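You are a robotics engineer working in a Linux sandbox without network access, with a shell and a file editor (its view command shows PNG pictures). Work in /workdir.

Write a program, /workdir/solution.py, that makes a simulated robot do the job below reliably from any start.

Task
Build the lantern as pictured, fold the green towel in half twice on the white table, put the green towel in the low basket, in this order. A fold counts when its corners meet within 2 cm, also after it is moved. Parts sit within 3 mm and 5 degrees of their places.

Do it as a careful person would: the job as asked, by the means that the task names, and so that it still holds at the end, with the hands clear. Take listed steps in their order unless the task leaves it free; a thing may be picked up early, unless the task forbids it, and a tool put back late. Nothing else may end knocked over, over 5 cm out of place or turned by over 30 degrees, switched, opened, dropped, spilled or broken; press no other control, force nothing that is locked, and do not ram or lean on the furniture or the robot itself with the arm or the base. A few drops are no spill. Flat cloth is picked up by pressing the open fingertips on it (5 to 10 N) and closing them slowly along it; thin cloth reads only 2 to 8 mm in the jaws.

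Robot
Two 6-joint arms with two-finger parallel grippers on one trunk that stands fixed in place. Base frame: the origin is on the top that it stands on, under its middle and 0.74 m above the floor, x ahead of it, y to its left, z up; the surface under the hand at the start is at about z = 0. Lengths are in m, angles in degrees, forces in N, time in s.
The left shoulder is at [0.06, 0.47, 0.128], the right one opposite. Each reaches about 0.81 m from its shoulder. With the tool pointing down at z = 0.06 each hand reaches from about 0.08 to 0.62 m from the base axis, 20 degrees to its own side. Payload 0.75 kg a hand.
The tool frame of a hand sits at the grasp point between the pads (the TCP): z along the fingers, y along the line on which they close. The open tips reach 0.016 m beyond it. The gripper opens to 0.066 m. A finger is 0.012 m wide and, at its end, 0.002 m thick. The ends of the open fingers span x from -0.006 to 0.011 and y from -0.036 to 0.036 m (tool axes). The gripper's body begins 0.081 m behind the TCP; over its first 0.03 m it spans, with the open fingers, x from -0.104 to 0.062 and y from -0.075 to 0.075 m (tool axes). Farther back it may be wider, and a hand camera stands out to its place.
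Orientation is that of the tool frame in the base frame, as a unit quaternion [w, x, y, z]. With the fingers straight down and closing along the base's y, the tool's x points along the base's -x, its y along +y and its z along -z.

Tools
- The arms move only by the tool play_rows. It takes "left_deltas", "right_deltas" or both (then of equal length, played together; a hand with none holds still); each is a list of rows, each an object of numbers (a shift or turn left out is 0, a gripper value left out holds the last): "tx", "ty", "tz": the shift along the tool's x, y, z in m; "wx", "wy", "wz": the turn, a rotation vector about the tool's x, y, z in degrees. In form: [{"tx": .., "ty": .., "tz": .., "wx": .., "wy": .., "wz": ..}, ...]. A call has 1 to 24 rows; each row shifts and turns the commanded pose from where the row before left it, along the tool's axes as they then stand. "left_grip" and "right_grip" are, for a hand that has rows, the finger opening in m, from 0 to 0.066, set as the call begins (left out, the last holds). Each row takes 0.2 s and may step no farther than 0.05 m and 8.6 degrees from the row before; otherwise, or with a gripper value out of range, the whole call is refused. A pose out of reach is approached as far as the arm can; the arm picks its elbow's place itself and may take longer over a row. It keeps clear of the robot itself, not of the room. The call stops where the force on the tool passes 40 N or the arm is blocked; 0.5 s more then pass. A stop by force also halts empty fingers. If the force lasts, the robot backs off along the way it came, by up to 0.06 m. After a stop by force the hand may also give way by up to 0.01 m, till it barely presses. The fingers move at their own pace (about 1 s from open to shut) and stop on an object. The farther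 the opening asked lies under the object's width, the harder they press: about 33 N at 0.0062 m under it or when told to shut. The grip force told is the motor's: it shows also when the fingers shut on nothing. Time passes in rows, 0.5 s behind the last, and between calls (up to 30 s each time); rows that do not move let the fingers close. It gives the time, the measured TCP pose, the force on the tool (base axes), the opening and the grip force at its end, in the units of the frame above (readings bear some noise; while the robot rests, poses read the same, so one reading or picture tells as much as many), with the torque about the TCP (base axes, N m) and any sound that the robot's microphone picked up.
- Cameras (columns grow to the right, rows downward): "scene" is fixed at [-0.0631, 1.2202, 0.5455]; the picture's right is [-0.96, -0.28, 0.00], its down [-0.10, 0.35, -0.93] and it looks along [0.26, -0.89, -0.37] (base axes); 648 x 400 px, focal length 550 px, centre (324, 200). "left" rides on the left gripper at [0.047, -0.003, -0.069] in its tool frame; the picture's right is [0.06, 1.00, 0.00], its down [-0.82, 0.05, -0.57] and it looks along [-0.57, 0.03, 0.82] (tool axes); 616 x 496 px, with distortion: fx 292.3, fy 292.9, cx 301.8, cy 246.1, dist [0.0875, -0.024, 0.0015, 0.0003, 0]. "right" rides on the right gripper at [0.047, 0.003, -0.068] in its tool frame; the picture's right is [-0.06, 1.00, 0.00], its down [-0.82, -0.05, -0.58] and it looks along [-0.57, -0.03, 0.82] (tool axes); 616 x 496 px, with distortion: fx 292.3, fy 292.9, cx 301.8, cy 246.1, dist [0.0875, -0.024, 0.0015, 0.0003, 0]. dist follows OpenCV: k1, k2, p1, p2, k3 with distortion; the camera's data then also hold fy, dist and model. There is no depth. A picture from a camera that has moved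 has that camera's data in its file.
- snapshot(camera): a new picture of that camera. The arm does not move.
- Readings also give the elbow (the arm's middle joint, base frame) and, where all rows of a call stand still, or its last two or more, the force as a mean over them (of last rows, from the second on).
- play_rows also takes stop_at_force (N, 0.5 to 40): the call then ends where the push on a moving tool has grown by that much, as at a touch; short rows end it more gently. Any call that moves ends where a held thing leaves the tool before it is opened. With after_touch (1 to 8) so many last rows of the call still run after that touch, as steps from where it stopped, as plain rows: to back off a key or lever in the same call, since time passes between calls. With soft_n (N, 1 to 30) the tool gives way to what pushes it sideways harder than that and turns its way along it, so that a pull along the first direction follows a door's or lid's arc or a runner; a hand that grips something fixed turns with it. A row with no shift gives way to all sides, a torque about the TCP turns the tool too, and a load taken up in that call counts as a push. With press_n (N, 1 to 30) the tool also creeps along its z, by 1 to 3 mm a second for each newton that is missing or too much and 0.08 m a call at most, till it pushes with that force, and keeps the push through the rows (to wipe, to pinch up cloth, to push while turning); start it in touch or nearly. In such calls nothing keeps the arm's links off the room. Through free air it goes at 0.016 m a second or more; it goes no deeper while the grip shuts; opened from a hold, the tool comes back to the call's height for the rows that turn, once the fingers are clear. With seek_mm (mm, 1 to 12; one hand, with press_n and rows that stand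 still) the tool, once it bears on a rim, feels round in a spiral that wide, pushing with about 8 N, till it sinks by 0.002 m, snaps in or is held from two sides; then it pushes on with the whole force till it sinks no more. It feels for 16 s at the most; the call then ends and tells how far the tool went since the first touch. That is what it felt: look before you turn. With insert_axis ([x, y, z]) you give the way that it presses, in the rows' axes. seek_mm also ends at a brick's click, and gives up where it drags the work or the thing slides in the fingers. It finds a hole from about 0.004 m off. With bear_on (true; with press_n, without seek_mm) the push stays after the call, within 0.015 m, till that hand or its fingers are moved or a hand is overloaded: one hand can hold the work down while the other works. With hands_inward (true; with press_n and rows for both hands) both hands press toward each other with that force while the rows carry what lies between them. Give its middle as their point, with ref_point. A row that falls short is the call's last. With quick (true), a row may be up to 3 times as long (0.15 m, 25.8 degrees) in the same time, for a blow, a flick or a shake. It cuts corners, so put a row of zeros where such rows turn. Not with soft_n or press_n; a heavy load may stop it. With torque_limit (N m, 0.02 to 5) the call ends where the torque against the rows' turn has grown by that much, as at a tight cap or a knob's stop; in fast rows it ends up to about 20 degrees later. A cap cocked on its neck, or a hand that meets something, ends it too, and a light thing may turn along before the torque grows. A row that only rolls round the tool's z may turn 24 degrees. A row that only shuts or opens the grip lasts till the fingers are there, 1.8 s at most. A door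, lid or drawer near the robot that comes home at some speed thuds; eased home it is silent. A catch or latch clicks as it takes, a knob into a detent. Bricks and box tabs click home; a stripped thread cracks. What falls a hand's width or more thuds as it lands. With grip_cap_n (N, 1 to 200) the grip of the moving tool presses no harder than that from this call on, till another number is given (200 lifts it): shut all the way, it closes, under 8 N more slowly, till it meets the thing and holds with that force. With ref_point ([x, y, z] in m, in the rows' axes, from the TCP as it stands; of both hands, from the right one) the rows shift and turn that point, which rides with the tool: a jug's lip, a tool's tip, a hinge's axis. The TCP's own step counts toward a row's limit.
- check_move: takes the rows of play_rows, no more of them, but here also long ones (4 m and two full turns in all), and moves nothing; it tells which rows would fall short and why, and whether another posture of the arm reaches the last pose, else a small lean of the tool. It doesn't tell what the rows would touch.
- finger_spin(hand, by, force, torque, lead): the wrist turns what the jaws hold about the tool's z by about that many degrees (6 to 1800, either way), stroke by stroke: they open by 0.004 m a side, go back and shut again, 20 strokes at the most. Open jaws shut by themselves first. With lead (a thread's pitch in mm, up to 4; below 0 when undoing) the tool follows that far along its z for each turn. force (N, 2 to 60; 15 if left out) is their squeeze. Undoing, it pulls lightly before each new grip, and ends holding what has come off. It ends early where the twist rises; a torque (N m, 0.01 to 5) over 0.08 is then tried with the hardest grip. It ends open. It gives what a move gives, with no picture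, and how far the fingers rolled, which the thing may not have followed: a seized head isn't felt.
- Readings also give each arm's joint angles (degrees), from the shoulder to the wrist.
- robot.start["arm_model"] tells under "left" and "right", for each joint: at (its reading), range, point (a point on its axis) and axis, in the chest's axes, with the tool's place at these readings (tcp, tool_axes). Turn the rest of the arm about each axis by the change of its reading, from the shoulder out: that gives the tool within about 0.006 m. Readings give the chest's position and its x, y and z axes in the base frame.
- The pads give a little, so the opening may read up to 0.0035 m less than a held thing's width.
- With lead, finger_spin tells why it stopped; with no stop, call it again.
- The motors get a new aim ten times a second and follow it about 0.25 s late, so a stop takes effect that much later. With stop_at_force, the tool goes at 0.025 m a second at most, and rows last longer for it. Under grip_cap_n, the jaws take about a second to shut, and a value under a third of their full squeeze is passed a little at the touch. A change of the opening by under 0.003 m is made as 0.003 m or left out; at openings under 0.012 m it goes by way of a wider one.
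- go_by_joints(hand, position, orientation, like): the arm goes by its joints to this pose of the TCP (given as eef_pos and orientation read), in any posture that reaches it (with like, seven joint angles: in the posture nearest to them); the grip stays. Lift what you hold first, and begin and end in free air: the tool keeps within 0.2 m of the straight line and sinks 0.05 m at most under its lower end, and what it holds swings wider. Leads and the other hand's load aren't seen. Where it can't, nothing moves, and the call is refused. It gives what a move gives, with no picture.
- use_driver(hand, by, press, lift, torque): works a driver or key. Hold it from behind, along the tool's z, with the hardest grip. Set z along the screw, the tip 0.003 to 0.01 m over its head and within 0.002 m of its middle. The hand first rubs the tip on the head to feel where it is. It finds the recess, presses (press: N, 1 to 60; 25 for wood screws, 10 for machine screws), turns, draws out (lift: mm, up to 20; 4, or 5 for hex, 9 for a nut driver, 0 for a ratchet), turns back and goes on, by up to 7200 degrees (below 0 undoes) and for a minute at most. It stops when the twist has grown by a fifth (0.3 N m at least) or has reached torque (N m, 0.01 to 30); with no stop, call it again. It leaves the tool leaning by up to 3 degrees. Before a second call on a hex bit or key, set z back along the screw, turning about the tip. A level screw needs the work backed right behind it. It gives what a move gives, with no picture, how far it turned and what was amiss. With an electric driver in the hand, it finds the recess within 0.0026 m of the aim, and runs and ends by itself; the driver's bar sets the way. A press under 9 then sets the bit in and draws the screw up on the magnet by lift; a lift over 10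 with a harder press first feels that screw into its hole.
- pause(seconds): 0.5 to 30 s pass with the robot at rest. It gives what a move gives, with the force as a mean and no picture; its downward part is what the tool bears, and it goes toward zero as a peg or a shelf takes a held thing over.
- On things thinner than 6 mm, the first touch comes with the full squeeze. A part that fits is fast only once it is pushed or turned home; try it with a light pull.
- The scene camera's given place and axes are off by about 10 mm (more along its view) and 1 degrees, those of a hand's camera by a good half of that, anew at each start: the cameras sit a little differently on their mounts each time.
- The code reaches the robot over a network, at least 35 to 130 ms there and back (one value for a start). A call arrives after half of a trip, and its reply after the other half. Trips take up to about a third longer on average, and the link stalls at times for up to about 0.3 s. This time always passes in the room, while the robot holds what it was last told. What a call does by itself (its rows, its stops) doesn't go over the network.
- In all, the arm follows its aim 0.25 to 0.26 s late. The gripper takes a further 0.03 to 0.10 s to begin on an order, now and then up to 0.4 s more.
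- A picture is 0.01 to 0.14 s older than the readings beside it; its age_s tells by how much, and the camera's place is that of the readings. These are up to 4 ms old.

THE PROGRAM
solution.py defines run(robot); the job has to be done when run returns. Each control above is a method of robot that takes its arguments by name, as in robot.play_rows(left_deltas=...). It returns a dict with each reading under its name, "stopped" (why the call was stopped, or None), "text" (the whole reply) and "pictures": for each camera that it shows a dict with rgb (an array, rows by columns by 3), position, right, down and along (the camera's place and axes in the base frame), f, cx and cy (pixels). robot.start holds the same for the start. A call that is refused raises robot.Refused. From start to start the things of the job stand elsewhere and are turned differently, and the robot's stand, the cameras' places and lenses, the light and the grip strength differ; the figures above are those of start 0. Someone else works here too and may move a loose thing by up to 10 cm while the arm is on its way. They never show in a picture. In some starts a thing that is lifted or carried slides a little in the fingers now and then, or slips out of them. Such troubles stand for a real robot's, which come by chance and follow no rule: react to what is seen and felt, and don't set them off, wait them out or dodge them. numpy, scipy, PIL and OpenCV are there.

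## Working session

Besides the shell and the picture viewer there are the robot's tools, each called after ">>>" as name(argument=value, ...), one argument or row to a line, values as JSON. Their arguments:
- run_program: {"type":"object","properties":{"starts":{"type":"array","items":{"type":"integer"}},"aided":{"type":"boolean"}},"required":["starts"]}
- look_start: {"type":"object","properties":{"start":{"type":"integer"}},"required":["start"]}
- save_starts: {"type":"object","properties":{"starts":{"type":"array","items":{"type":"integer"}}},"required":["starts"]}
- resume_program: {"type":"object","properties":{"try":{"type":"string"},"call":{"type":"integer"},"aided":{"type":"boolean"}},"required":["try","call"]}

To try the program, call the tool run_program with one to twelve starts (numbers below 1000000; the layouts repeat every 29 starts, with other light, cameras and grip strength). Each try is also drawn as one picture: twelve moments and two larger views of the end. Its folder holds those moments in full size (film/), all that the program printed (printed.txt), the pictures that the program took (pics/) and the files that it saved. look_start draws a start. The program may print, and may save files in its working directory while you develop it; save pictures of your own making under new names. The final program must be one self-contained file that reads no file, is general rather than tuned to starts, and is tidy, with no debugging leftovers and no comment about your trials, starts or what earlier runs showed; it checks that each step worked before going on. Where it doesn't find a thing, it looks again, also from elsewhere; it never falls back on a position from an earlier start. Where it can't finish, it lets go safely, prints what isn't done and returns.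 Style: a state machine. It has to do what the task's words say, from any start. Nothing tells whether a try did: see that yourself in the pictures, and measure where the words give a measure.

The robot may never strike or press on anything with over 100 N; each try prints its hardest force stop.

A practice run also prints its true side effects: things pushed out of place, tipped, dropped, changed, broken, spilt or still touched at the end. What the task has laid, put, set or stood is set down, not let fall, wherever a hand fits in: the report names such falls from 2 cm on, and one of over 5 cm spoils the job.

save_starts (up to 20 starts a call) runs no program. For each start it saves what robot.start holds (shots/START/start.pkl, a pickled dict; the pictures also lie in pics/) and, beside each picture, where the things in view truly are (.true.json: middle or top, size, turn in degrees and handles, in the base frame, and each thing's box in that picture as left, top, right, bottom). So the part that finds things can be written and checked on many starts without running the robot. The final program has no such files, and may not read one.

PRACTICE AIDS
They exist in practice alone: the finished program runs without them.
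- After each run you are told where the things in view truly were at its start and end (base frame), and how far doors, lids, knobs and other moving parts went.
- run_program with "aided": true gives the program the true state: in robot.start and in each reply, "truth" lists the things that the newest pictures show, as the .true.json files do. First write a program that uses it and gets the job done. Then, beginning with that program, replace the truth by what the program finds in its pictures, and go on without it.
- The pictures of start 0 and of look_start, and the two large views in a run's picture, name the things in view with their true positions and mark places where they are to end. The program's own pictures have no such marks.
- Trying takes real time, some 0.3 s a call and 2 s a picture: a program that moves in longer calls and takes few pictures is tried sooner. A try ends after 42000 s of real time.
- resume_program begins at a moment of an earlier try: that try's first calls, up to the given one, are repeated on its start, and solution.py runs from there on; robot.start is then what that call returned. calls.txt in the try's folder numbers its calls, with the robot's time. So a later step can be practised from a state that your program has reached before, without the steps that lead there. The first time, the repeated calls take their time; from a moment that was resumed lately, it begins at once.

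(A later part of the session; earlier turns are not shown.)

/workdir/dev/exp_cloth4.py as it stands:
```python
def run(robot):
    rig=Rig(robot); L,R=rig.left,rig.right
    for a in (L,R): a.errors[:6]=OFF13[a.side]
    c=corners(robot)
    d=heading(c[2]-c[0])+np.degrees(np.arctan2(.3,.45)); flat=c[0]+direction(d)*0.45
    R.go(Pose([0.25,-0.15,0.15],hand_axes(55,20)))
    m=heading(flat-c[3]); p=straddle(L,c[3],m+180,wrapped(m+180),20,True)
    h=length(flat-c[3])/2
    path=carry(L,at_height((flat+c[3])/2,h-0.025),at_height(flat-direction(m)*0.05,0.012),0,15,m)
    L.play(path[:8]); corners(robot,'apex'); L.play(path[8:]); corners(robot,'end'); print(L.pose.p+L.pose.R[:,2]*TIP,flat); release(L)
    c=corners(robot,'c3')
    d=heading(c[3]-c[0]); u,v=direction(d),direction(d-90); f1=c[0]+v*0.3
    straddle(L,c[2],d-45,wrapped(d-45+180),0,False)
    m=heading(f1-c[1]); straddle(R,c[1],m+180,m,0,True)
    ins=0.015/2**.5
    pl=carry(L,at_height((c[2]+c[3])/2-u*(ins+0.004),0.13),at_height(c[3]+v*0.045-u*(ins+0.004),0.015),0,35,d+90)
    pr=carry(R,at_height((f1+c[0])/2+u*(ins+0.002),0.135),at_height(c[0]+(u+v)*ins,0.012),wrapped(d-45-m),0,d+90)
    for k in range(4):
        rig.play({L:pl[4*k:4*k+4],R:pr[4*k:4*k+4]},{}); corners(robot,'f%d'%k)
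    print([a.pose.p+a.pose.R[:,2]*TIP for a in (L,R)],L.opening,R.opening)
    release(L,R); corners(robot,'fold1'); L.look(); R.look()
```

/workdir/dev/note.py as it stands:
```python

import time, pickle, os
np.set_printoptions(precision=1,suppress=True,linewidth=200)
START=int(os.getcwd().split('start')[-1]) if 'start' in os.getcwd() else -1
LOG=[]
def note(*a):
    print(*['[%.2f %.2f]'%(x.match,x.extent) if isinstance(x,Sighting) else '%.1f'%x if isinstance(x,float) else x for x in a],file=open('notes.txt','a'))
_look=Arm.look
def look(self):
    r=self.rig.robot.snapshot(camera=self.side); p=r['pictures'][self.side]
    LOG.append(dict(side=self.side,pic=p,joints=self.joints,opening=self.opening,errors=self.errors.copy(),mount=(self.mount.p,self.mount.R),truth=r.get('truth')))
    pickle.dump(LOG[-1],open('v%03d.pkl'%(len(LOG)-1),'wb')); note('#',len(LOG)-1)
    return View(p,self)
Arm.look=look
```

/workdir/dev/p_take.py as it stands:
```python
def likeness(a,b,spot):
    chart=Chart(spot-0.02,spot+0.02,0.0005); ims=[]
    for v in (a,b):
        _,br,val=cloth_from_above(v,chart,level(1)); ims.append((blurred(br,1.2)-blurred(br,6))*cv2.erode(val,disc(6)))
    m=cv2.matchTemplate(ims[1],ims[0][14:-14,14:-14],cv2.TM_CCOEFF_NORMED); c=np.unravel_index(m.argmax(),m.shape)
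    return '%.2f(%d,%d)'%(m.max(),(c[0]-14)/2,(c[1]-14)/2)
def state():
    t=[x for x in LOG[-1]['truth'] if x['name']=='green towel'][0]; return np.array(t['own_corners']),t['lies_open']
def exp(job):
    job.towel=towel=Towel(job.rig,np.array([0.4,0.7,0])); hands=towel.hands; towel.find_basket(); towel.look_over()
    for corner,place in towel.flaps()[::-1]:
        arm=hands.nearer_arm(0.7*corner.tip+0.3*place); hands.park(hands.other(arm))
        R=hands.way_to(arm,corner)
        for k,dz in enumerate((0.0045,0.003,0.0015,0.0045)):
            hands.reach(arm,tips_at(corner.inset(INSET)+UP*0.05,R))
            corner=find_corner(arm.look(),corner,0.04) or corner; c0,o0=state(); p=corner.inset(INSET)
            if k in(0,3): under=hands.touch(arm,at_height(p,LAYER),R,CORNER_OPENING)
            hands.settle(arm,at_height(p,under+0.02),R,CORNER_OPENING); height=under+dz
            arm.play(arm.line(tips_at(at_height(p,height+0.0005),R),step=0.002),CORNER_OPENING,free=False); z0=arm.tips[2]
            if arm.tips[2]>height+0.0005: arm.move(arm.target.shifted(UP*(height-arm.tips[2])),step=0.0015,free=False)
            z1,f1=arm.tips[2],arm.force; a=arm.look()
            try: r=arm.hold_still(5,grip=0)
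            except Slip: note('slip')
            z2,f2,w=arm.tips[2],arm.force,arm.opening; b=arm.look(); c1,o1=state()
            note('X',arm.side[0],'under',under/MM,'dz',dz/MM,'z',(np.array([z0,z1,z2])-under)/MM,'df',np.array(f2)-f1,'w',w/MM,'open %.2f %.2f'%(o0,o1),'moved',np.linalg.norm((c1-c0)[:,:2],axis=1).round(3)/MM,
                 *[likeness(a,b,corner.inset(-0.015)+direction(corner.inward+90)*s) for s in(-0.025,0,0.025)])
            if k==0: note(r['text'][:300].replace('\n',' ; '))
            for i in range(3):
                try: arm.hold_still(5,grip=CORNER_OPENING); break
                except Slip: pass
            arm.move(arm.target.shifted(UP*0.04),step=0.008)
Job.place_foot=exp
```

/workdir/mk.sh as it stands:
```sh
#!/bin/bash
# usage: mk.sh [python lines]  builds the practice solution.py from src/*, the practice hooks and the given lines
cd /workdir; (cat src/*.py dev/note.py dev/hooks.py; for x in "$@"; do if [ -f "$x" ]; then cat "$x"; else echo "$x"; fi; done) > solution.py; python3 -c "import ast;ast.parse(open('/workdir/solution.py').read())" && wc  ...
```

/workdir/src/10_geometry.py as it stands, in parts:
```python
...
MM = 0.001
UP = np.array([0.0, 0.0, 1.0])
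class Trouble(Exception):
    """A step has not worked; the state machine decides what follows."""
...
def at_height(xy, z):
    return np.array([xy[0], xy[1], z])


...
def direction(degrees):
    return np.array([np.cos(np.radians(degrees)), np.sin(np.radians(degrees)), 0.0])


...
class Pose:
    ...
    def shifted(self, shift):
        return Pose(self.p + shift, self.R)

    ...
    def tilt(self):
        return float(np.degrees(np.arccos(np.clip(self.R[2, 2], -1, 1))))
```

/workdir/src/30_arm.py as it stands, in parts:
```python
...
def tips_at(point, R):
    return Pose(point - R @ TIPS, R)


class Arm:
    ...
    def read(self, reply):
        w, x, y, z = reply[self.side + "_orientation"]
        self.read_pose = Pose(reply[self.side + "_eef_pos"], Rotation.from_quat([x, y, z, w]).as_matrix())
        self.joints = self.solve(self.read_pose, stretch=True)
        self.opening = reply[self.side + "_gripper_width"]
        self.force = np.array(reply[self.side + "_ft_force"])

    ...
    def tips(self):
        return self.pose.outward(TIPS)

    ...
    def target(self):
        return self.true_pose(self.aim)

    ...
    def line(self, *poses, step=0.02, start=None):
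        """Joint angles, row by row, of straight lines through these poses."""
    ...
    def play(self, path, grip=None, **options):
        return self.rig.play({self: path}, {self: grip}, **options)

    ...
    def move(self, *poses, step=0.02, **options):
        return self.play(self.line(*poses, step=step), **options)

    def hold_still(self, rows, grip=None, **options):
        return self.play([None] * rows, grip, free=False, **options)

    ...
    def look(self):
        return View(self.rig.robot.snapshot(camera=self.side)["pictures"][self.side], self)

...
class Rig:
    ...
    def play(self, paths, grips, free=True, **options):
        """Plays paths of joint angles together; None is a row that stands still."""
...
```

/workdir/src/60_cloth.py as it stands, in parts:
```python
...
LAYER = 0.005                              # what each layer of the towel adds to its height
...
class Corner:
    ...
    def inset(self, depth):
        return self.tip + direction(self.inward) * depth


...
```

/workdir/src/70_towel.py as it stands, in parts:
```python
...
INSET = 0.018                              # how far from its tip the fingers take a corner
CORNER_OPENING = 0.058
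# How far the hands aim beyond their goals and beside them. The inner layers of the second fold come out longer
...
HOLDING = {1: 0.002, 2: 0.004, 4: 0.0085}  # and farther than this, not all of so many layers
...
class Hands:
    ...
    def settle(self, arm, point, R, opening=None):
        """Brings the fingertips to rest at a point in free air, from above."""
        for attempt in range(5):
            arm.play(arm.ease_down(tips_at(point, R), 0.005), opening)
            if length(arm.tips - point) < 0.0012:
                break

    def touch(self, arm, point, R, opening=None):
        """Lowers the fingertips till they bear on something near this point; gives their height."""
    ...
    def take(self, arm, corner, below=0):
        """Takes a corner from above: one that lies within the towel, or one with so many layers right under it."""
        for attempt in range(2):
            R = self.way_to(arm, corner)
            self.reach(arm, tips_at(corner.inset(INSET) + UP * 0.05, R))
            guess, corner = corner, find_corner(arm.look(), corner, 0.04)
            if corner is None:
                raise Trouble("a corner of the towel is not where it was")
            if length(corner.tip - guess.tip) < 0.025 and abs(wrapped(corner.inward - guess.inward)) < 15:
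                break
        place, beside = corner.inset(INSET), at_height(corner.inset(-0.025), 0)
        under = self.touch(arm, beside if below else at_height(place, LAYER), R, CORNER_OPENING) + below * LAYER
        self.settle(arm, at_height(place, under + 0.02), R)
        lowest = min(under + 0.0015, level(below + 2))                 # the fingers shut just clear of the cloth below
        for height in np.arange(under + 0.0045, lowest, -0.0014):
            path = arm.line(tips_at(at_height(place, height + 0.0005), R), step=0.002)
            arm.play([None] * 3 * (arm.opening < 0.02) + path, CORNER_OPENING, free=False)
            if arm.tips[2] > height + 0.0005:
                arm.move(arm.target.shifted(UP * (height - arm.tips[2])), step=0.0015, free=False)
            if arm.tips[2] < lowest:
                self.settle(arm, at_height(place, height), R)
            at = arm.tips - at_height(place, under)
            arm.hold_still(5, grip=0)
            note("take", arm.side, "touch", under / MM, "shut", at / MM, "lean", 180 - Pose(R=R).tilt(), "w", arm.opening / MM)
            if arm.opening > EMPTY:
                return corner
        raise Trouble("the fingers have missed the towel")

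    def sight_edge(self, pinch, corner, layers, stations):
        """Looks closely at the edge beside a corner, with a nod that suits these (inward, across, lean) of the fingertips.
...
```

>>> run_program(
  starts=[350,354,340,358],
  aided=true,
)

```text
start 350: the program ran to its end; ended at 283 s after 168 calls; force stops 0; side effects: none; picture: runs/184_start350/film.png
truly, at the start (base frame, m): lantern foot middle [0.176, 0.269, 0.015], turned -8.0 degrees; lantern cup middle [0.418, 0.377, 0.007], turned -84.0 degrees; lantern tealight middle [0.264, 0.118, 0.009], turned -103.0 degrees; lantern glass middle [0.32, 0.317, 0.035], turned 168.0 degrees; lantern band middle [0.5, 0.286, 0.008], turned 100.0 degrees; lantern crown middle [0.318, 0.463, 0.013], turned -140.0 degrees; green towel middle [0.327, -0.092, 0.004], its own corners [[0.229, -0.343, 0.003], [0.35, -0.199, 0.008], [0.408, 0.164, 0.003], [0.349, -0.029, 0.008]], 81% lying open; white table top [0.35, -0.1, 0.0], turned -90.0 degrees; leaflet middle [0.626, -0.094, 0.133], turned -92.0 degrees; laundry powder box middle [0.7, 0.25, 0.118], turned -90.0 degrees; low basket middle [0.388, -0.462, 0.034], turned -91.0 degrees
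truly, at the end (base frame, m): lantern foot middle [0.176, 0.269, 0.015], turned -8.0 degrees; lantern cup middle [0.418, 0.377, 0.007], turned -84.0 degrees; lantern tealight middle [0.264, 0.118, 0.009], turned -103.0 degrees; lantern glass middle [0.32, 0.317, 0.035], turned 168.0 degrees; lantern band middle [0.5, 0.286, 0.008], turned 100.0 degrees; lantern crown middle [0.318, 0.463, 0.013], turned -140.0 degrees; green towel middle [0.33, -0.106, 0.005], its own corners [[0.231, -0.347, 0.003], [0.348, -0.201, 0.011], [0.425, 0.137, 0.003], [0.349, -0.048, 0.008]], 77% lying open; white table top [0.35, -0.1, 0.0], turned -90.0 degrees; low basket middle [0.388, -0.462, 0.034], turned -91.0 degrees; leaflet middle [0.626, -0.094, 0.133], turned -92.0 degrees; fabric softener middle [0.7, -0.45, 0.132], turned -90.0 degrees
truly, parts that move: washing machine start button slides from 0 (shut) to 2 (open) mm: -0 at the start, -0 to -0 on the way, -0 at the end

start 354: the program ran to its end; ended at 300 s after 179 calls; force stops 0; side effects: none; picture: runs/184_start354/film.png
truly, at the start (base frame, m): lantern foot middle [0.349, 0.245, 0.015], turned 161.0 degrees; lantern cup middle [0.264, 0.349, 0.007], turned 180.0 degrees; lantern tealight middle [0.23, 0.44, 0.009], turned -58.0 degrees; lantern glass middle [0.45, 0.496, 0.035], turned 28.0 degrees; lantern band middle [0.503, 0.371, 0.008], turned 5.0 degrees; lantern crown middle [0.37, 0.379, 0.013], turned -78.0 degrees; green towel middle [0.371, -0.062, 0.004], its own corners [[0.237, -0.296, 0.003], [0.378, -0.171, 0.008], [0.489, 0.18, 0.003], [0.402, -0.003, 0.008]], 81% lying open; white table top [0.35, -0.05, 0.0], turned -90.0 degrees; leaflet middle [0.635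, -0.053, 0.133], turned -92.0 degrees; laundry powder box middle [0.7, 0.3, 0.118], turned -90.0 degrees
truly, at the end (base frame, m): lantern foot middle [0.349, 0.245, 0.015], turned 161.0 degrees; lantern cup middle [0.264, 0.349, 0.007], turned 180.0 degrees; lantern tealight middle [0.23, 0.44, 0.009], turned -58.0 degrees; lantern glass middle [0.45, 0.496, 0.035], turned 28.0 degrees; lantern band middle [0.503, 0.371, 0.008], turned 5.0 degrees; lantern crown middle [0.37, 0.379, 0.013], turned -78.0 degrees; green towel middle [0.374, -0.06, 0.005], its own corners [[0.252, -0.295, 0.003], [0.383, -0.146, 0.008], [0.499, 0.159, 0.003], [0.398, -0.009, 0.015]], 76% lying open; white table top [0.35, -0.05, 0.0], turned -90.0 degrees; leaflet middle [0.635, -0.053, 0.133], turned -92.0 degrees; low basket middle [0.432, -0.413, 0.034], turned -90.0 degrees; fabric softener middle [0.7, -0.4, 0.132], turned -90.0 degrees; lid middle [0.7, -0.4, 0.249], turned -90.0 degrees
truly, parts that move: washing machine start button slides from 0 (shut) to 2 (open) mm: -0 at the start, -0 to -0 on the way, -0 at the end

start 340: the program ran to its end; ended at 321 s after 183 calls; force stops 0; side effects: none; picture: runs/184_start340/film.png
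truly, at the start (base frame, m): lantern foot middle [0.119, 0.318, 0.015], turned 5.0 degrees; lantern cup middle [0.241, 0.079, 0.007], turned 42.0 degrees; lantern tealight middle [0.21, 0.384, 0.009], turned 93.0 degrees; lantern glass middle [0.519, 0.24, 0.035], turned -7.0 degrees; lantern band middle [0.409, 0.28, 0.008], turned 72.0 degrees; lantern crown middle [0.259, 0.266, 0.013], turned -70.0 degrees; green towel middle [0.375, -0.123, 0.004], its own corners [[0.245, -0.359, 0.003], [0.384, -0.232, 0.008], [0.49, 0.121, 0.003], [0.406, -0.063, 0.008]], 81% lying open; white table top [0.35, -0.1, 0.0], turned -90.0 degrees; low basket top [0.399, -0.456, 0.004], turned -87.0 degrees; leaflet middle [0.628, -0.101, 0.133], turned -91.0 degrees; laundry powder box middle [0.7, 0.25, 0.118], turned -90.0 degrees; parts bin middle [0.65, 0.46, 0.063], turned -90.0 degrees; low basket middle [0.399, -0.456, 0.034], turned -87.0 degrees
truly, at the end (base frame, m): lantern foot middle [0.119, 0.318, 0.015], turned 5.0 degrees; lantern cup middle [0.241, 0.079, 0.007], turned 42.0 degrees; lantern tealight middle [0.21, 0.384, 0.009], turned 93.0 degrees; lantern glass middle [0.519, 0.24, 0.035], turned -7.0 degrees; lantern band middle [0.409, 0.28, 0.008], turned 72.0 degrees; lantern crown middle [0.259, 0.266, 0.013], turned -70.0 degrees; green towel middle [0.378, -0.114, 0.005], its own corners [[0.241, -0.345, 0.003], [0.386, -0.218, 0.015], [0.495, 0.122, 0.003], [0.403, -0.069, 0.008]], 78% lying open; white table top [0.35, -0.1, 0.0], turned -90.0 degrees; low basket top [0.399, -0.456, 0.004], turned -87.0 degrees; low basket middle [0.399, -0.456, 0.034], turned -87.0 degrees; leaflet middle [0.628, -0.101, 0.133], turned -91.0 degrees; fabric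 softener middle [0.7, -0.45, 0.132], turned -90.0 degrees; lid middle [0.7, -0.45, 0.249], turned -90.0 degrees; parts bin middle [0.395, -0.66, 0.063], turned -90.0 degrees; washing machine start button middle [0.213, 0.745, 0.021], slid to -0.0 (shut 0.0, open 0.002)
truly, parts that move: washing machine start button slides from 0 (shut) to 2 (open) mm: -0 at the start, -0 to -0 on the way, -0 at the end

start 358: the program ran to its end; ended at 322 s after 178 calls; force stops 0; side effects: none; picture: runs/184_start358/film.png
truly, at the start (base frame, m): lantern foot middle [0.25, 0.448, 0.015], turned -96.0 degrees; lantern cup middle [0.178, 0.316, 0.007], turned -46.0 degrees; lantern tealight middle [0.347, 0.595, 0.009], turned -167.0 degrees; lantern glass middle [0.366, 0.498, 0.035], turned 93.0 degrees; lantern band middle [0.582, 0.506, 0.008], turned 28.0 degrees; lantern crown middle [0.403, 0.371, 0.013], turned 5.0 degrees; green towel middle [0.371, 0.088, 0.004], its own corners [[0.238, -0.146, 0.003], [0.378, -0.021, 0.008], [0.489, 0.33, 0.003], [0.402, 0.147, 0.008]], 81% lying open; white table top [0.35, 0.1, 0.0], turned -90.0 degrees; low basket top [0.367, -0.256, 0.004], turned -89.0 degrees; low basket middle [0.367, -0.256, 0.034], turned -89.0 degrees; leaflet middle [0.631, 0.076, 0.133], turned -93.0 degrees
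truly, at the end (base frame, m): lantern foot middle [0.25, 0.448, 0.015], turned -96.0 degrees; lantern cup middle [0.178, 0.316, 0.007], turned -46.0 degrees; lantern tealight middle [0.347, 0.595, 0.009], turned -167.0 degrees; lantern glass middle [0.366, 0.498, 0.035], turned 93.0 degrees; lantern band middle [0.582, 0.506, 0.008], turned 28.0 degrees; lantern crown middle [0.403, 0.371, 0.013], turned 5.0 degrees; green towel middle [0.374, 0.092, 0.005], its own corners [[0.249, -0.146, 0.003], [0.383, -0.001, 0.008], [0.492, 0.325, 0.003], [0.403, 0.154, 0.011]], 77% lying open; white table top [0.35, 0.1, 0.0], turned -90.0 degrees; leaflet middle [0.631, 0.076, 0.133], turned -93.0 degrees; low basket middle [0.367, -0.256, 0.034], turned -89.0 degrees; fabric softener middle [0.7, -0.25, 0.132], turned -90.0 degrees; lid middle [0.7, -0.25, 0.249], turned -90.0 degrees; parts bin middle [0.395, -0.46, 0.063], turned -90.0 degrees
```

```bash
cd /workdir && for r in runs/184*; do echo ${r: -3}; grep -h -E "^X|^slip" $r/notes.txt | sed 's/  */ /g; s/\[ /[/g; s/\. / /g; s/\.\]/]/g; s/^X //; s/under /u/; s/moved //'; done
```

```text
340
r u4.2 dz 4.5 z [5.3 5 1.3] df [0.4 -2.8 2.2] w 4.0 open 0.81 0.78 [8 13 2 2] 0.81(5,5) 0.36(-1,0) 0.22(0,3)
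r u4.2 dz 3.0 z [4.7 2.4 0.8] df [-3.2 -4.8 0.4] w 4.8 open 0.80 0.74 [12 10 11 5] 0.28(-4,-5) 0.29(4,0) 0.24(5,0)
r u4.2 dz 1.5 z [3 1.4 0.7] df [-1.7 -0.9 -0.5] w 4.2 open 0.78 0.72 [4 2 20 3] 0.24(3,-4) 0.28(-7,7) 0.19(-3,5)
r u4.7 dz 4.5 z [5.8 3.8 0.5] df [-1 -3.2 1 ] w 3.4 open 0.77 0.76 [0 0 8 3] 0.35(-3,-4) 0.55(1,1) 0.28(1,3)
r u6.1 dz 4.5 z [6.1 3.1 0.9] df [-0.5 -1.4 -0.5] w 5.5 open 0.77 0.74 [12 9 0 0] 0.74(4,5) 0.77(2,5) 0.73(1,2)
r u6.1 dz 3.0 z [2.8 2.8 1.2] df [-1.1 -1.3 -0.8] w 4.6 open 0.78 0.77 [0 2 0 0] 0.97(0,0) 0.93(0,0) 0.98(0,0)
r u6.1 dz 1.5 z [3.3 1.1 -0.8] df [-1.9 -0.7 -1.7] w 4.8 open 0.78 0.77 [2 3 0 0] 0.86(0,1) 0.89(0,1) 0.95(0,0)
r u4.4 dz 4.5 z [4.8 4.8 3.9] df [-1.2 0 -1.8] w 4.2 open 0.78 0.77 [0 2 0 0] 0.98(0,0) 0.97(0,0) 0.97(0,0)
350
l u10.4 dz 4.5 z [7.2 4 0.9] df [0.6 -0.3 -1.3] w 0.0 open 0.81 0.81 [0 0 0 0] 0.91(0,0) 0.65(0,0) 0.92(0,0)
l u10.4 dz 3.0 z [4.3 2 0.4] df [2.8 -6.9 0.6] w 0.0 open 0.81 0.81 [0 0 0 0] 0.90(0,0) 0.60(0,0) 0.91(0,0)
l u10.4 dz 1.5 z [4.8 2 -2.7] df [0.7 0.5 -0.6] w 0.0 open 0.81 0.80 [0 0 2 1] 0.88(0,0) 0.54(0,0) 0.86(0,0)
l u7.7 dz 4.5 z [6.8 2.5 0.1] df [2.7 -5.7 0.3] w 1.2 open 0.81 0.81 [0 0 0 1] 0.92(0,0) 0.53(0,0) 0.88(0,0)
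r u5.5 dz 4.5 z [5.7 4 2.6] df [0 0.8 -0.2] w 3.5 open 0.80 0.78 [1 2 10 9] 0.94(-2,-4) 0.76(-2,-5) 0.24(7,-2)
r u5.5 dz 3.0 z [3.2 3.2 1.1] df [-3 -2.4 0.3] w 4.3 open 0.79 0.79 [0 2 0 0] 0.98(0,0) 0.95(0,0) 0.97(0,0)
r u5.5 dz 1.5 z [2.2 1.3 0.7] df [-1.5 -0.8 -0.9] w 5.5 open 0.79 0.74 [24 4 19 10] 0.27(-7,-4) 0.34(-4,0) 0.30(-1,-4)
r u5.6 dz 4.5 z [4.5 4.5 2.9] df [-3.2 -1.2 -1 ] w 3.5 open 0.78 0.77 [0 2 0 0] 0.97(0,0) 0.95(0,0) 0.97(0,0)
354
l u4.7 dz 4.5 z [7.8 3.4 1.1] df [-2.2 3.2 -0.5] w 4.0 open 0.81 0.73 [7 14 28 3] 0.18(-2,7) 0.22(-5,6) 0.19(-7,0)
l u4.7 dz 3.0 z [6.2 3.5 -0.4] df [1.5 -2.7 0.3] w 6.5 open 0.77 0.73 [3 2 20 7] 0.22(-7,-4) 0.33(-7,7) 0.33(2,5)
l u4.7 dz 1.5 z [4.5 2.3 -0.3] df [-2 3.5 0.4] w 4.0 open 0.77 0.72 [0 1 20 4] 0.23(6,5) 0.44(-7,4) 0.19(4,-5)
l u11.2 dz 4.5 z [7.7 3.5 -0.6] df [-2.1 3.5 -0.8] w 4.0 open 0.76 0.74 [0 0 1 3] 0.34(0,-3) 0.27(-3,1) 0.41(-1,-5)
r u3.2 dz 4.5 z [4.2 4.2 2.1] df [1.2 0.7 -0.5] w 5.0 open 0.76 0.75 [0 4 0 0] 0.96(0,-1) 0.95(0,-1) 0.91(0,-1)
r u3.2 dz 3.0 z [4.2 3.1 1.2] df [0 0.2 -0.8] w 3.6 open 0.76 0.75 [0 2 0 0] 0.95(0,-1) 0.89(0,-1) 0.83(0,-2)
r u3.2 dz 1.5 z [2.6 1.6 0.4] df [0.2 0 2.4] w 3.6 open 0.76 0.74 [22 1 0 1] 0.17(-5,-5) 0.37(-2,7) 0.23(-2,-7)
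r u3.6 dz 4.5 z [5.8 4 3.1] df [1.2 0.6 -0.2] w 4.0 open 0.76 0.76 [0 2 1 0] 0.97(0,0) 0.95(0,0) 0.96(0,0)
358
l u4.6 dz 4.5 z [6 4.2 2.3] df [-1.2 2.6 -1.8] w 4.2 open 0.81 0.79 [0 0 0 3] 0.04(-5,-7) 0.12(5,-7) 0.00(-7,-7)
l u4.6 dz 3.0 z [5.1 2.7 0.3] df [0.9 -0.6 0.7] w 3.6 open 0.81 0.76 [3 9 14 7] 0.04(-5,-7) 0.13(7,-2) 0.02(7,7)
l u4.6 dz 1.5 z [2 2 0.6] df [-0.5 -0.4 -0.3] w 4.0 open 0.78 0.75 [4 4 13 12] 0.01(-4,-7) 0.12(5,1) 0.01(7,4)
l u4.4 dz 4.5 z [4.6 4.6 3.3] df [-2.1 0.8 -1.4] w 3.8 open 0.78 0.77 [0 0 2 11] 0.01(-2,-6) 0.23(4,-1) 0.01(6,7)
r u4.5 dz 4.5 z [5.7 4.4 0.6] df [-0.5 -1.4 -0.6] w 4.8 open 0.78 0.77 [1 1 0 1] 0.74(1,0) 0.73(-1,-2) 0.60(-3,-6)
r u4.5 dz 3.0 z [5.7 3.4 -0.4] df [3.3 4.6 1.9] w 4.6 open 0.78 0.76 [21 4 0 0] 0.34(1,-1) 0.30(4,-7) 0.47(-3,-2)
r u4.5 dz 1.5 z [2 1.8 0.3] df [-6.7 -7.3 0.1] w 4.0 open 0.78 0.75 [13 1 0 5] 0.18(-1,-4) 0.26(-3,7) 0.18(-5,0)
r u4.8 dz 4.5 z [4.9 4.9 0.8] df [-2.6 -2.2 -2 ] w 5.7 open 0.78 0.77 [0 4 0 0] 0.93(0,0) 0.81(-1,-1) 0.82(0,-2)
```

```bash
cd /workdir && python3 - <<'E'
s=open('dev/p_take.py').read()
s=s.replace("(0.0045,0.003,0.0015,0.0045)","(0.0045,0.0045,0.0045)").replace("if k in(0,3):","if k==0:")
a=s.index("            if arm.tips[2]>height+0.0005"); b=s.index("            z1,f1=")
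s=s[:a]+"""            zs=[]
            for g in [(None,0.054,0.058),(0.05,None,0.05),(0.058,0.058)][k]:
                arm.hold_still(5,grip=g); zs.append(arm.tips[2])
"""+s[b:]
s=s.replace("[z0,z1,z2]","[z0,*zs,z2]")
open('dev/p_take.py','w').write(s)
E
./mk.sh BAIL=1 dev/p_take.py; grep -A1 -m1 "^X" runs/184_start358/notes.txt | tail -1; grep -B2 -m1 "^X" runs/184_start358/notes.txt | head -2
```

```text
2386 solution.py
t: 134.5 ; left_eef_pos: [0.3904, 0.1559, 0.0228] ; left_orientation: [-0.005, 0.297, 0.955, -0.008] ; left_ft_force: [-1.3, 1.7, 1.8] ; left_mean force: [-1.07, 1.11, 1.5] ; left_moment: [-0.03, -0.08, -0.01] ; left_gripper_width: 0.0042 ; left_grasp_force: 9.1 ; left_joint angles: [43.0, 27.9, 0.0, 90.6, 1.3, 61.
# 26
# 27
```

>>> run_program(
  starts=[354,340],
  aided=true,
)

```text
start 354: the program ran to its end; ended at 246 s after 146 calls; force stops 0; side effects: none; picture: runs/185_start354/film.png
truly, at the start (base frame, m): lantern foot middle [0.349, 0.245, 0.015], turned 161.0 degrees; lantern cup middle [0.264, 0.349, 0.007], turned 180.0 degrees; lantern tealight middle [0.23, 0.44, 0.009], turned -58.0 degrees; lantern glass middle [0.45, 0.496, 0.035], turned 28.0 degrees; lantern band middle [0.503, 0.371, 0.008], turned 5.0 degrees; lantern crown middle [0.37, 0.379, 0.013], turned -78.0 degrees; green towel middle [0.371, -0.062, 0.004], its own corners [[0.237, -0.296, 0.003], [0.378, -0.171, 0.008], [0.489, 0.18, 0.003], [0.402, -0.003, 0.008]], 81% lying open; white table top [0.35, -0.05, 0.0], turned -90.0 degrees; leaflet middle [0.635, -0.053, 0.133], turned -92.0 degrees; laundry powder box middle [0.7, 0.3, 0.118], turned -90.0 degrees
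truly, at the end (base frame, m): lantern foot middle [0.349, 0.245, 0.015], turned 161.0 degrees; lantern cup middle [0.264, 0.349, 0.007], turned 180.0 degrees; lantern tealight middle [0.23, 0.44, 0.009], turned -58.0 degrees; lantern glass middle [0.45, 0.496, 0.035], turned 28.0 degrees; lantern band middle [0.503, 0.371, 0.008], turned 5.0 degrees; lantern crown middle [0.37, 0.379, 0.013], turned -78.0 degrees; green towel middle [0.372, -0.062, 0.005], its own corners [[0.238, -0.296, 0.003], [0.391, -0.175, 0.009], [0.489, 0.18, 0.003], [0.402, -0.003, 0.008]], 82% lying open; white table top [0.35, -0.05, 0.0], turned -90.0 degrees; low basket middle [0.432, -0.413, 0.034], turned -90.0 degrees; leaflet middle [0.635, -0.053, 0.133], turned -92.0 degrees; fabric softener middle [0.7, -0.4, 0.132], turned -90.0 degrees; lid middle [0.7, -0.4, 0.249], turned -90.0 degrees; parts bin middle [0.395, -0.61, 0.063], turned -90.0 degrees
truly, parts that move: washing machine start button slides from 0 (shut) to 2 (open) mm: -0 at the start, -0 to -0 on the way, -0 at the end

start 340: the program ran to its end; ended at 273 s after 156 calls; force stops 0; side effects: none; picture: runs/185_start340/film.png
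truly, at the start (base frame, m): lantern foot middle [0.119, 0.318, 0.015], turned 5.0 degrees; lantern cup middle [0.241, 0.079, 0.007], turned 42.0 degrees; lantern tealight middle [0.21, 0.384, 0.009], turned 93.0 degrees; lantern glass middle [0.519, 0.24, 0.035], turned -7.0 degrees; lantern band middle [0.409, 0.28, 0.008], turned 72.0 degrees; lantern crown middle [0.259, 0.266, 0.013], turned -70.0 degrees; green towel middle [0.375, -0.123, 0.004], its own corners [[0.245, -0.359, 0.003], [0.384, -0.232, 0.008], [0.49, 0.121, 0.003], [0.406, -0.063, 0.008]], 81% lying open; white table top [0.35, -0.1, 0.0], turned -90.0 degrees; low basket top [0.399, -0.456, 0.004], turned -87.0 degrees; leaflet middle [0.628, -0.101, 0.133], turned -91.0 degrees; laundry powder box middle [0.7, 0.25, 0.118], turned -90.0 degrees; parts bin middle [0.65, 0.46, 0.063], turned -90.0 degrees; low basket middle [0.399, -0.456, 0.034], turned -87.0 degrees
truly, at the end (base frame, m): lantern foot middle [0.119, 0.318, 0.015], turned 5.0 degrees; lantern cup middle [0.241, 0.079, 0.007], turned 42.0 degrees; lantern tealight middle [0.21, 0.384, 0.009], turned 93.0 degrees; lantern glass middle [0.519, 0.24, 0.035], turned -7.0 degrees; lantern band middle [0.409, 0.28, 0.008], turned 72.0 degrees; lantern crown middle [0.259, 0.266, 0.013], turned -70.0 degrees; green towel middle [0.378, -0.116, 0.005], its own corners [[0.245, -0.351, 0.003], [0.396, -0.235, 0.009], [0.494, 0.128, 0.003], [0.402, -0.065, 0.016]], 81% lying open; white table top [0.35, -0.1, 0.0], turned -90.0 degrees; low basket top [0.399, -0.456, 0.004], turned -87.0 degrees; low basket middle [0.399, -0.456, 0.034], turned -87.0 degrees; leaflet middle [0.628, -0.101, 0.133], turned -91.0 degrees; fabric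 softener middle [0.7, -0.45, 0.132], turned -90.0 degrees; lid middle [0.7, -0.45, 0.249], turned -90.0 degrees; parts bin middle [0.395, -0.66, 0.063], turned -90.0 degrees; washing machine start button middle [0.213, 0.745, 0.021], slid to -0.0 (shut 0.0, open 0.002)
truly, parts that move: washing machine start button slides from 0 (shut) to 2 (open) mm: -0 at the start, -0 to -0 on the way, -0 at the end
```

```bash
cd /workdir && for r in runs/185*; do echo ${r: -3}; grep -h -E "^X|^slip" $r/notes.txt | sed 's/  */ /g; s/\[ /[/g; s/\. / /g; s/\.\]/]/g; s/^X //; s/under /u/; s/moved //; s/df \[[^]]*\]//; s/dz 4.5//'; done
```

```text
340
r u6.1  z [5.1 4.5 2.7 1.9 1.5]  w 4.2 open 0.81 0.77 [11 14 5 1] 0.68(7,7) 0.36(1,0) 0.19(2,6)
r u6.1  z [6.6 3.7 3.4 3 2.6]  w 4.2 open 0.78 0.77 [0 0 1 5] 0.79(-1,-1) 0.53(1,-1) 0.78(0,0)
r u6.1  z [6.4 5.9 5.2 2 ]  w 5.0 open 0.79 0.79 [0 0 0 6] 0.83(0,0) 0.26(0,0) 0.90(0,0)
r u4.5  z [4.7 3.9 3.6 2.7 2.4]  w 3.2 open 0.80 0.79 [0 8 0 0] 0.99(0,0) 0.98(0,0) 0.98(0,0)
r u4.5  z [4.5 3.3 3 2.6 1.6]  w 2.9 open 0.80 0.80 [0 13 0 0] 0.99(0,0) 0.97(0,0) 0.95(0,0)
r u4.5  z [3.9 3.5 3.5 2.5]  w 5.0 open 0.81 0.81 [0 13 0 0] 0.98(0,0) 0.96(0,0) 0.98(0,0)
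354
l u10.3  z [8.3 7.8 6.4 6 4.6]  w 0.0 open 0.81 0.81 [0 0 0 0] 0.91(0,0) 0.93(0,0) 0.92(0,0)
l u10.3  z [6.8 4.2 3.9 2.8 1.6]  w 0.0 open 0.81 0.81 [0 0 0 0] 0.91(0,0) 0.88(0,0) 0.91(0,0)
l u10.3  z [9.2 8.7 8.5 3 ]  w 0.0 open 0.81 0.81 [0 0 0 0] 0.90(0,0) 0.91(0,0) 0.90(0,0)
r u3.1  z [5.4 5 4.7 4.4 3 ]  w 4.3 open 0.81 0.80 [1 8 0 0] 0.96(0,0) 0.95(0,0) 0.95(0,0)
r u3.1  z [5.8 3.4 3.3 3 2.3]  w 3.6 open 0.81 0.81 [0 12 0 0] 0.96(0,0) 0.94(0,0) 0.95(0,0)
r u3.1  z [5.8 5.4 5.3 4 ]  w 4.0 open 0.81 0.80 [0 3 0 0] 0.97(0,0) 0.91(0,0) 0.95(0,0)
```

```bash
cd /workdir && python3 - <<'E'
p='src/70_towel.py'; s=open(p).read()
a=s.index("        place, beside = corner.inset(INSET)"); b=s.index('        raise Trouble("the fingers have missed the towel")\n\n    def sight_edge')
s=s[:a]+'''        place, beside = corner.inset(INSET), at_height(corner.inset(-0.025), 0) if below else at_height(corner.inset(0.004), LAYER)
        under = self.touch(arm, beside, R, CORNER_OPENING) + below * LAYER
        self.settle(arm, at_height(place, under + 0.02), R)
        for height in under + np.arange(0.0055, -0.003, -0.0014):      # the fingers shut just clear of the cloth below
            path = arm.line(tips_at(at_height(place, height), R), step=0.002)
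            arm.play([None] * 3 * (arm.opening < 0.02) + path, CORNER_OPENING, free=False)
            arm.hold_still(2, grip=CORNER_OPENING - 0.008)             # the arm sinks a little as soon as they move
            at = arm.tips - at_height(place, under)
            arm.hold_still(5, grip=0)
            note("take", arm.side, "touch", under / MM, "shut", at / MM, (arm.tips[2] - under) / MM, "lean", 180 - Pose(R=R).tilt(), "w", arm.opening / MM)
            if arm.opening > HOLDING[1]:
                return corner
'''+s[b:]
s=s.replace("CORNER_OPENING = 0.058","CORNER_OPENING = 0.064")
open(p,'w').write(s)
s=open('dev/p_take.py').read()
a=s.index("        R=hands.way_to"); b=s.index("Job.place_foot")
s=s[:a]+'''        for k in range(4):
            shots=[]; hold=arm.hold_still
            def spy(rows,grip=None):
                if grip==0:
                    if k==3: arm.move(arm.target.shifted(-UP*0.005),step=0.002,free=False)
                    shots.append(arm.look()); shots.append(state())
                return hold(rows,grip=grip)
            arm.hold_still=spy
            try: corner=hands.take(arm,corner)
            except Trouble as e: note('X',e); break
            finally: del arm.hold_still
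            a,(c0,o0)=shots[-2:]; out=[]; low=arm.target
            for up in (0,0.035):
                try:
                    if up: arm.move(low.shifted(UP*up+direction(corner.inward)*0.01),step=0.01,free=False)
                except Slip: note('slip')
                b=arm.look(); c1,o1=state()
                out+=['| w',arm.opening/MM,'open %d'%round(100*(o1-o0)),'moved %d'%(np.sort(np.linalg.norm((c1-c0)[[0,2],:2],axis=1))[-1]/MM),*[likeness(a,b,corner.inset(-0.015)+direction(corner.inward+90)*s) for s in(-0.025,0.025)]]
            note('X',k,len(LOG)-1,*out)
            for i in range(3):
                try: arm.move(low.shifted(UP*0.006),step=0.01,free=False); arm.hold_still(5,grip=CORNER_OPENING); break
                except Slip: pass
            arm.move(arm.target.shifted(UP*0.04),step=0.008)
'''+s[b:]
open('dev/p_take.py','w').write(s)
E
./mk.sh BAIL=1 dev/p_take.py
```

```text
2384 solution.py
```

>>> run_program(
  starts=[350,354,340,358],
  aided=true,
)

```text
start 350: the program ran to its end; ended at 372 s after 232 calls; force stops 0; side effects: none; picture: runs/186_start350/film.png
truly, at the start (base frame, m): lantern foot middle [0.176, 0.269, 0.015], turned -8.0 degrees; lantern cup middle [0.418, 0.377, 0.007], turned -84.0 degrees; lantern tealight middle [0.264, 0.118, 0.009], turned -103.0 degrees; lantern glass middle [0.32, 0.317, 0.035], turned 168.0 degrees; lantern band middle [0.5, 0.286, 0.008], turned 100.0 degrees; lantern crown middle [0.318, 0.463, 0.013], turned -140.0 degrees; green towel middle [0.327, -0.092, 0.004], its own corners [[0.229, -0.343, 0.003], [0.35, -0.199, 0.008], [0.408, 0.164, 0.003], [0.349, -0.029, 0.008]], 81% lying open; white table top [0.35, -0.1, 0.0], turned -90.0 degrees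; leaflet middle [0.626, -0.094, 0.133], turned -92.0 degrees; laundry powder box middle [0.7, 0.25, 0.118], turned -90.0 degrees; low basket middle [0.388, -0.462, 0.034], turned -91.0 degrees
truly, at the end (base frame, m): lantern foot middle [0.176, 0.269, 0.015], turned -8.0 degrees; lantern cup middle [0.418, 0.377, 0.007], turned -84.0 degrees; lantern tealight middle [0.264, 0.118, 0.009], turned -103.0 degrees; lantern glass middle [0.32, 0.317, 0.035], turned 168.0 degrees; lantern band middle [0.5, 0.286, 0.008], turned 100.0 degrees; lantern crown middle [0.318, 0.463, 0.013], turned -140.0 degrees; green towel middle [0.34, -0.108, 0.006], its own corners [[0.267, -0.354, 0.003], [0.393, -0.212, 0.023], [0.419, 0.143, 0.003], [0.364, -0.048, 0.01]], 77% lying open; white table top [0.35, -0.1, 0.0], turned -90.0 degrees; low basket top [0.388, -0.462, 0.004], turned -91.0 degrees; low basket middle [0.388, -0.462, 0.034], turned -91.0 degrees; leaflet middle [0.626, -0.094, 0.133], turned -92.0 degrees; fabric softener middle [0.7, -0.45, 0.132], turned -90.0 degrees; lid middle [0.7, -0.45, 0.249], turned -90.0 degrees; parts bin middle [0.395, -0.66, 0.063], turned -90.0 degrees
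truly, parts that move: washing machine start button slides from 0 (shut) to 2 (open) mm: -0 at the start, -0 to -0 on the way, -0 at the end

start 354: the program ran to its end; ended at 424 s after 266 calls; force stops 0; side effects: none; picture: runs/186_start354/film.png
truly, at the start (base frame, m): lantern foot middle [0.349, 0.245, 0.015], turned 161.0 degrees; lantern cup middle [0.264, 0.349, 0.007], turned 180.0 degrees; lantern tealight middle [0.23, 0.44, 0.009], turned -58.0 degrees; lantern glass middle [0.45, 0.496, 0.035], turned 28.0 degrees; lantern band middle [0.503, 0.371, 0.008], turned 5.0 degrees; lantern crown middle [0.37, 0.379, 0.013], turned -78.0 degrees; green towel middle [0.371, -0.062, 0.004], its own corners [[0.237, -0.296, 0.003], [0.378, -0.171, 0.008], [0.489, 0.18, 0.003], [0.402, -0.003, 0.008]], 81% lying open; white table top [0.35, -0.05, 0.0], turned -90.0 degrees; leaflet middle [0.635, -0.053, 0.133], turned -92.0 degrees; laundry powder box middle [0.7, 0.3, 0.118], turned -90.0 degrees
truly, at the end (base frame, m): lantern foot middle [0.349, 0.245, 0.015], turned 161.0 degrees; lantern cup middle [0.264, 0.349, 0.007], turned 180.0 degrees; lantern tealight middle [0.23, 0.44, 0.009], turned -58.0 degrees; lantern glass middle [0.45, 0.496, 0.035], turned 28.0 degrees; lantern band middle [0.503, 0.371, 0.008], turned 5.0 degrees; lantern crown middle [0.37, 0.379, 0.013], turned -78.0 degrees; green towel middle [0.377, -0.061, 0.006], its own corners [[0.261, -0.289, 0.003], [0.386, -0.148, 0.008], [0.496, 0.158, 0.003], [0.396, -0.02, 0.036]], 72% lying open; white table top [0.35, -0.05, 0.0], turned -90.0 degrees; low basket top [0.432, -0.413, 0.004], turned -90.0 degrees; leaflet middle [0.635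, -0.053, 0.133], turned -92.0 degrees; low basket middle [0.432, -0.413, 0.034], turned -90.0 degrees; fabric softener middle [0.7, -0.4, 0.132], turned -90.0 degrees; lid middle [0.7, -0.4, 0.249], turned -90.0 degrees
truly, parts that move: washing machine start button slides from 0 (shut) to 2 (open) mm: -0 at the start, -0 to -0 on the way, -0 at the end

start 340: the program ran to its end; ended at 396 s after 246 calls; force stops 0; side effects: none; picture: runs/186_start340/film.png
truly, at the start (base frame, m): lantern foot middle [0.119, 0.318, 0.015], turned 5.0 degrees; lantern cup middle [0.241, 0.079, 0.007], turned 42.0 degrees; lantern tealight middle [0.21, 0.384, 0.009], turned 93.0 degrees; lantern glass middle [0.519, 0.24, 0.035], turned -7.0 degrees; lantern band middle [0.409, 0.28, 0.008], turned 72.0 degrees; lantern crown middle [0.259, 0.266, 0.013], turned -70.0 degrees; green towel middle [0.375, -0.123, 0.004], its own corners [[0.245, -0.359, 0.003], [0.384, -0.232, 0.008], [0.49, 0.121, 0.003], [0.406, -0.063, 0.008]], 81% lying open; white table top [0.35, -0.1, 0.0], turned -90.0 degrees; low basket top [0.399, -0.456, 0.004], turned -87.0 degrees; leaflet middle [0.628, -0.101, 0.133], turned -91.0 degrees; laundry powder box middle [0.7, 0.25, 0.118], turned -90.0 degrees; parts bin middle [0.65, 0.46, 0.063], turned -90.0 degrees; low basket middle [0.399, -0.456, 0.034], turned -87.0 degrees
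truly, at the end (base frame, m): lantern foot middle [0.119, 0.318, 0.015], turned 5.0 degrees; lantern cup middle [0.241, 0.079, 0.007], turned 42.0 degrees; lantern tealight middle [0.21, 0.384, 0.009], turned 93.0 degrees; lantern glass middle [0.519, 0.24, 0.035], turned -7.0 degrees; lantern band middle [0.409, 0.28, 0.008], turned 72.0 degrees; lantern crown middle [0.259, 0.266, 0.013], turned -70.0 degrees; green towel middle [0.367, -0.13, 0.006], its own corners [[0.258, -0.361, 0.003], [0.383, -0.224, 0.008], [0.461, 0.111, 0.003], [0.366, -0.072, 0.051]], 74% lying open; white table top [0.35, -0.1, 0.0], turned -90.0 degrees; low basket top [0.399, -0.456, 0.004], turned -87.0 degrees; low basket middle [0.399, -0.456, 0.034], turned -87.0 degrees; leaflet middle [0.628, -0.101, 0.133], turned -91.0 degrees; fabric softener middle [0.7, -0.45, 0.132], turned -90.0 degrees; lid middle [0.7, -0.45, 0.249], turned -90.0 degrees; parts bin middle [0.395, -0.66, 0.063], turned -90.0 degrees; washing machine start button middle [0.213, 0.745, 0.021], slid to -0.0 (shut 0.0, open 0.002)
truly, parts that move: washing machine start button slides from 0 (shut) to 2 (open) mm: -0 at the start, -0 to -0 on the way, -0 at the end

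start 358: the program ran to its end; ended at 455 s after 271 calls; force stops 0; side effects: none; picture: runs/186_start358/film.png
truly, at the start (base frame, m): lantern foot middle [0.25, 0.448, 0.015], turned -96.0 degrees; lantern cup middle [0.178, 0.316, 0.007], turned -46.0 degrees; lantern tealight middle [0.347, 0.595, 0.009], turned -167.0 degrees; lantern glass middle [0.366, 0.498, 0.035], turned 93.0 degrees; lantern band middle [0.582, 0.506, 0.008], turned 28.0 degrees; lantern crown middle [0.403, 0.371, 0.013], turned 5.0 degrees; green towel middle [0.371, 0.088, 0.004], its own corners [[0.238, -0.146, 0.003], [0.378, -0.021, 0.008], [0.489, 0.33, 0.003], [0.402, 0.147, 0.008]], 81% lying open; white table top [0.35, 0.1, 0.0], turned -90.0 degrees; low basket top [0.367, -0.256, 0.004], turned -89.0 degrees; low basket middle [0.367, -0.256, 0.034], turned -89.0 degrees; leaflet middle [0.631, 0.076, 0.133], turned -93.0 degrees
truly, at the end (base frame, m): lantern foot middle [0.25, 0.448, 0.015], turned -96.0 degrees; lantern cup middle [0.178, 0.316, 0.007], turned -46.0 degrees; lantern tealight middle [0.347, 0.595, 0.009], turned -167.0 degrees; lantern glass middle [0.366, 0.498, 0.035], turned 93.0 degrees; lantern band middle [0.582, 0.506, 0.008], turned 28.0 degrees; lantern crown middle [0.403, 0.371, 0.013], turned 5.0 degrees; green towel middle [0.372, 0.092, 0.005], its own corners [[0.256, -0.138, 0.003], [0.379, -0.006, 0.008], [0.495, 0.303, 0.003], [0.408, 0.155, 0.01]], 73% lying open; white table top [0.35, 0.1, 0.0], turned -90.0 degrees; leaflet middle [0.631, 0.076, 0.133], turned -93.0 degrees; low basket middle [0.367, -0.256, 0.034], turned -89.0 degrees; fabric softener middle [0.7, -0.25, 0.132], turned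 -90.0 degrees; lid middle [0.7, -0.25, 0.249], turned -90.0 degrees
```

```bash
cd /workdir && cat > dev/tk.py <<'E'
import sys,glob,re
for d in sorted(glob.glob('/workdir/runs/%s_*'%sys.argv[1])):
    print(d[-3:]); o=''
    for l in open(d+'/notes.txt'):
        if l.startswith('take'):
            f=[float(x) for x in re.findall(r'-?\d+\.\d*',l)]; o=(o or '%s u%.1f'%(l[5],f[0]))+' %.1f>%.1f'%(f[3],f[4])
        elif l.startswith('slip'): o+=' SLIP'
        elif l.startswith('X'): print(o,re.sub(r'\(\S*\)','',l[2:].strip()).replace('open ','o').replace('moved ','m').replace('w ','w').replace(' 0.',' .')); o=''
E
python3 dev/tk.py 186
```

```text
340
r u4.7 4.0>2.8 0 26 | w3.8 o-2 m0 .92 .94 | w3.8 o-2 m0 .82 .85
r u4.2 3.6>1.5 1 30 | w4.6 o-1 m0 .91 .92 | w4.6 o-1 m0 .85 .81
r u4.1 3.0>2.6 2 34 | w5.0 o-5 m19 .18 .50 | w4.8 o-5 m15 .17 .60
r u4.5 4.2>1.8 3 39 | w8.4 o-6 m21 .22 .25 | w7.3 o-4 m15 .40 .32
r u4.0 4.2>3.7 0 43 | w5.7 o-2 m1 .98 .97 | w5.7 o-1 m1 .91 .84
r u4.4 3.9>3.4 1 47 | w4.0 o-1 m0 .99 .98 | w4.0 o-1 m0 .93 .86
r u3.8 4.6>4.3 2 51 | w4.0 o-1 m0 .99 .98 | w4.0 o-1 m0 .87 .83
r u4.3 5.1>0.0 3 55 | w3.6 o-4 m29 .16 .27 | w3.4 o-2 m20 .47 .56
350
l u3.6 3.2>1.1 0 27 | w3.1 o-3 m7 .59 .79 | w3.1 o-2 m5 .50 .68
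l u10.5 5.4>4.6 2.2>1.8 1.3>0.3 -0.7>-1.6 1 34 | w5.5 o-1 m0 .85 .83 | w5.5 o-1 m0 .58 .56
l u10.5 6.6>3.4 SLIP 2 38 | w2.7 o-1 m0 .86 .87 | w0.0 o0 m0 .64 .66
l u11.3 5.2>-2.4 3 42 | w4.3 o-2 m1 .91 .83 | w4.3 o-1 m1 .60 .66
r u4.8 4.2>3.7 0 46 | w3.1 o-1 m0 .99 .98 | w3.1 o-1 m0 .75 .76
r u4.9 4.0>3.6 1 50 | w2.7 o0 m0 .99 .98 | w2.7 o0 m0 .84 .83
r u4.8 5.1>3.7 2 54 | w3.9 o-1 m0 .97 .99 | w3.9 o-1 m0 .74 .66
r u5.1 5.3>0.7 3 58 | w4.7 o-5 m26 .25 .27 | w4.7 o-6 m48 .17 .34
354
l u10.4 4.2>2.9 2.6>2.3 -0.4>-0.5 0.9>0.5 -2.0>-2.3 0 31 | w4.3 o-2 m1 .91 .92 | w4.3 o-1 m1 .66 .79
l u11.1 5.5>4.7 4.3>3.9 3.5>3.1 0.5>0.4 0.1>-0.3 1 39 | w4.0 o-2 m0 .92 .91 | w4.0 o-2 m0 .64 .77
l u8.7 -2.4>-2.5 2 43 | w3.6 o-1 m0 .86 .90 | w3.6 o-1 m0 .61 .75
l u4.6 0.8>-0.6 3 47 | w2.9 o-10 m34 .27 .30 | w2.9 o-7 m23 .20 .21
r u4.1 3.8>3.4 0 51 | w4.0 o-3 m19 .22 .48 | w4.0 o-2 m15 .67 .55
r u4.3 4.2>3.0 1 55 | w4.7 o-1 m0 .96 .95 | w4.7 o-1 m0 .86 .75
r u4.4 4.7>2.7 2 59 | w3.6 o-1 m1 .93 .92 | w3.6 o0 m1 .76 .73
r u4.1 4.0>-0.0 3 63 | w3.6 o-4 m30 .30 .24 | w3.2 o-1 m11 .41 .44
358
l u10.1 5.7>4.4 3.2>3.0 2.4>0.2 -0.1>-0.7 0 31 | w3.6 o-2 m1 .00 .00 | w3.6 o-1 m1 .00 .00
l u4.1 4.2>3.2 1 35 | w3.4 o-1 m0 .03 .00 | w3.4 o-1 m0 .03 .00
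l u3.7 5.2>3.7 2 39 | w4.2 o-1 m0 .04 .01 | w4.2 o-1 m0 .00 .00
l u4.3 4.6>-0.0 3 43 | w5.5 o-8 m24 .11 .03 | w5.5 o-10 m32 .00 .08
r u10.0 7.0>5.0 3.9>3.9 0.4>-2.7 0 49 | w3.6 o-2 m6 .62 .68 | w3.6 o-1 m5 .59 .42
r u2.9 10.0>7.9 1 53 | w2.5 o-1 m0 .95 .94 | w2.5 o-1 m0 .56 .47
r u11.2 5.0>4.8 1.4>1.3 3.1>2.8 2.2>0.6 -1.5>-1.8 2 61 | w4.2 o-1 m0 .94 .92 | w4.2 o-1 m0 .35 .21
r u2.7 5.1>1.1 3 65 | w6.1 o-3 m19 .18 .25 | w3.4 o-1 m8 .34 .44
```

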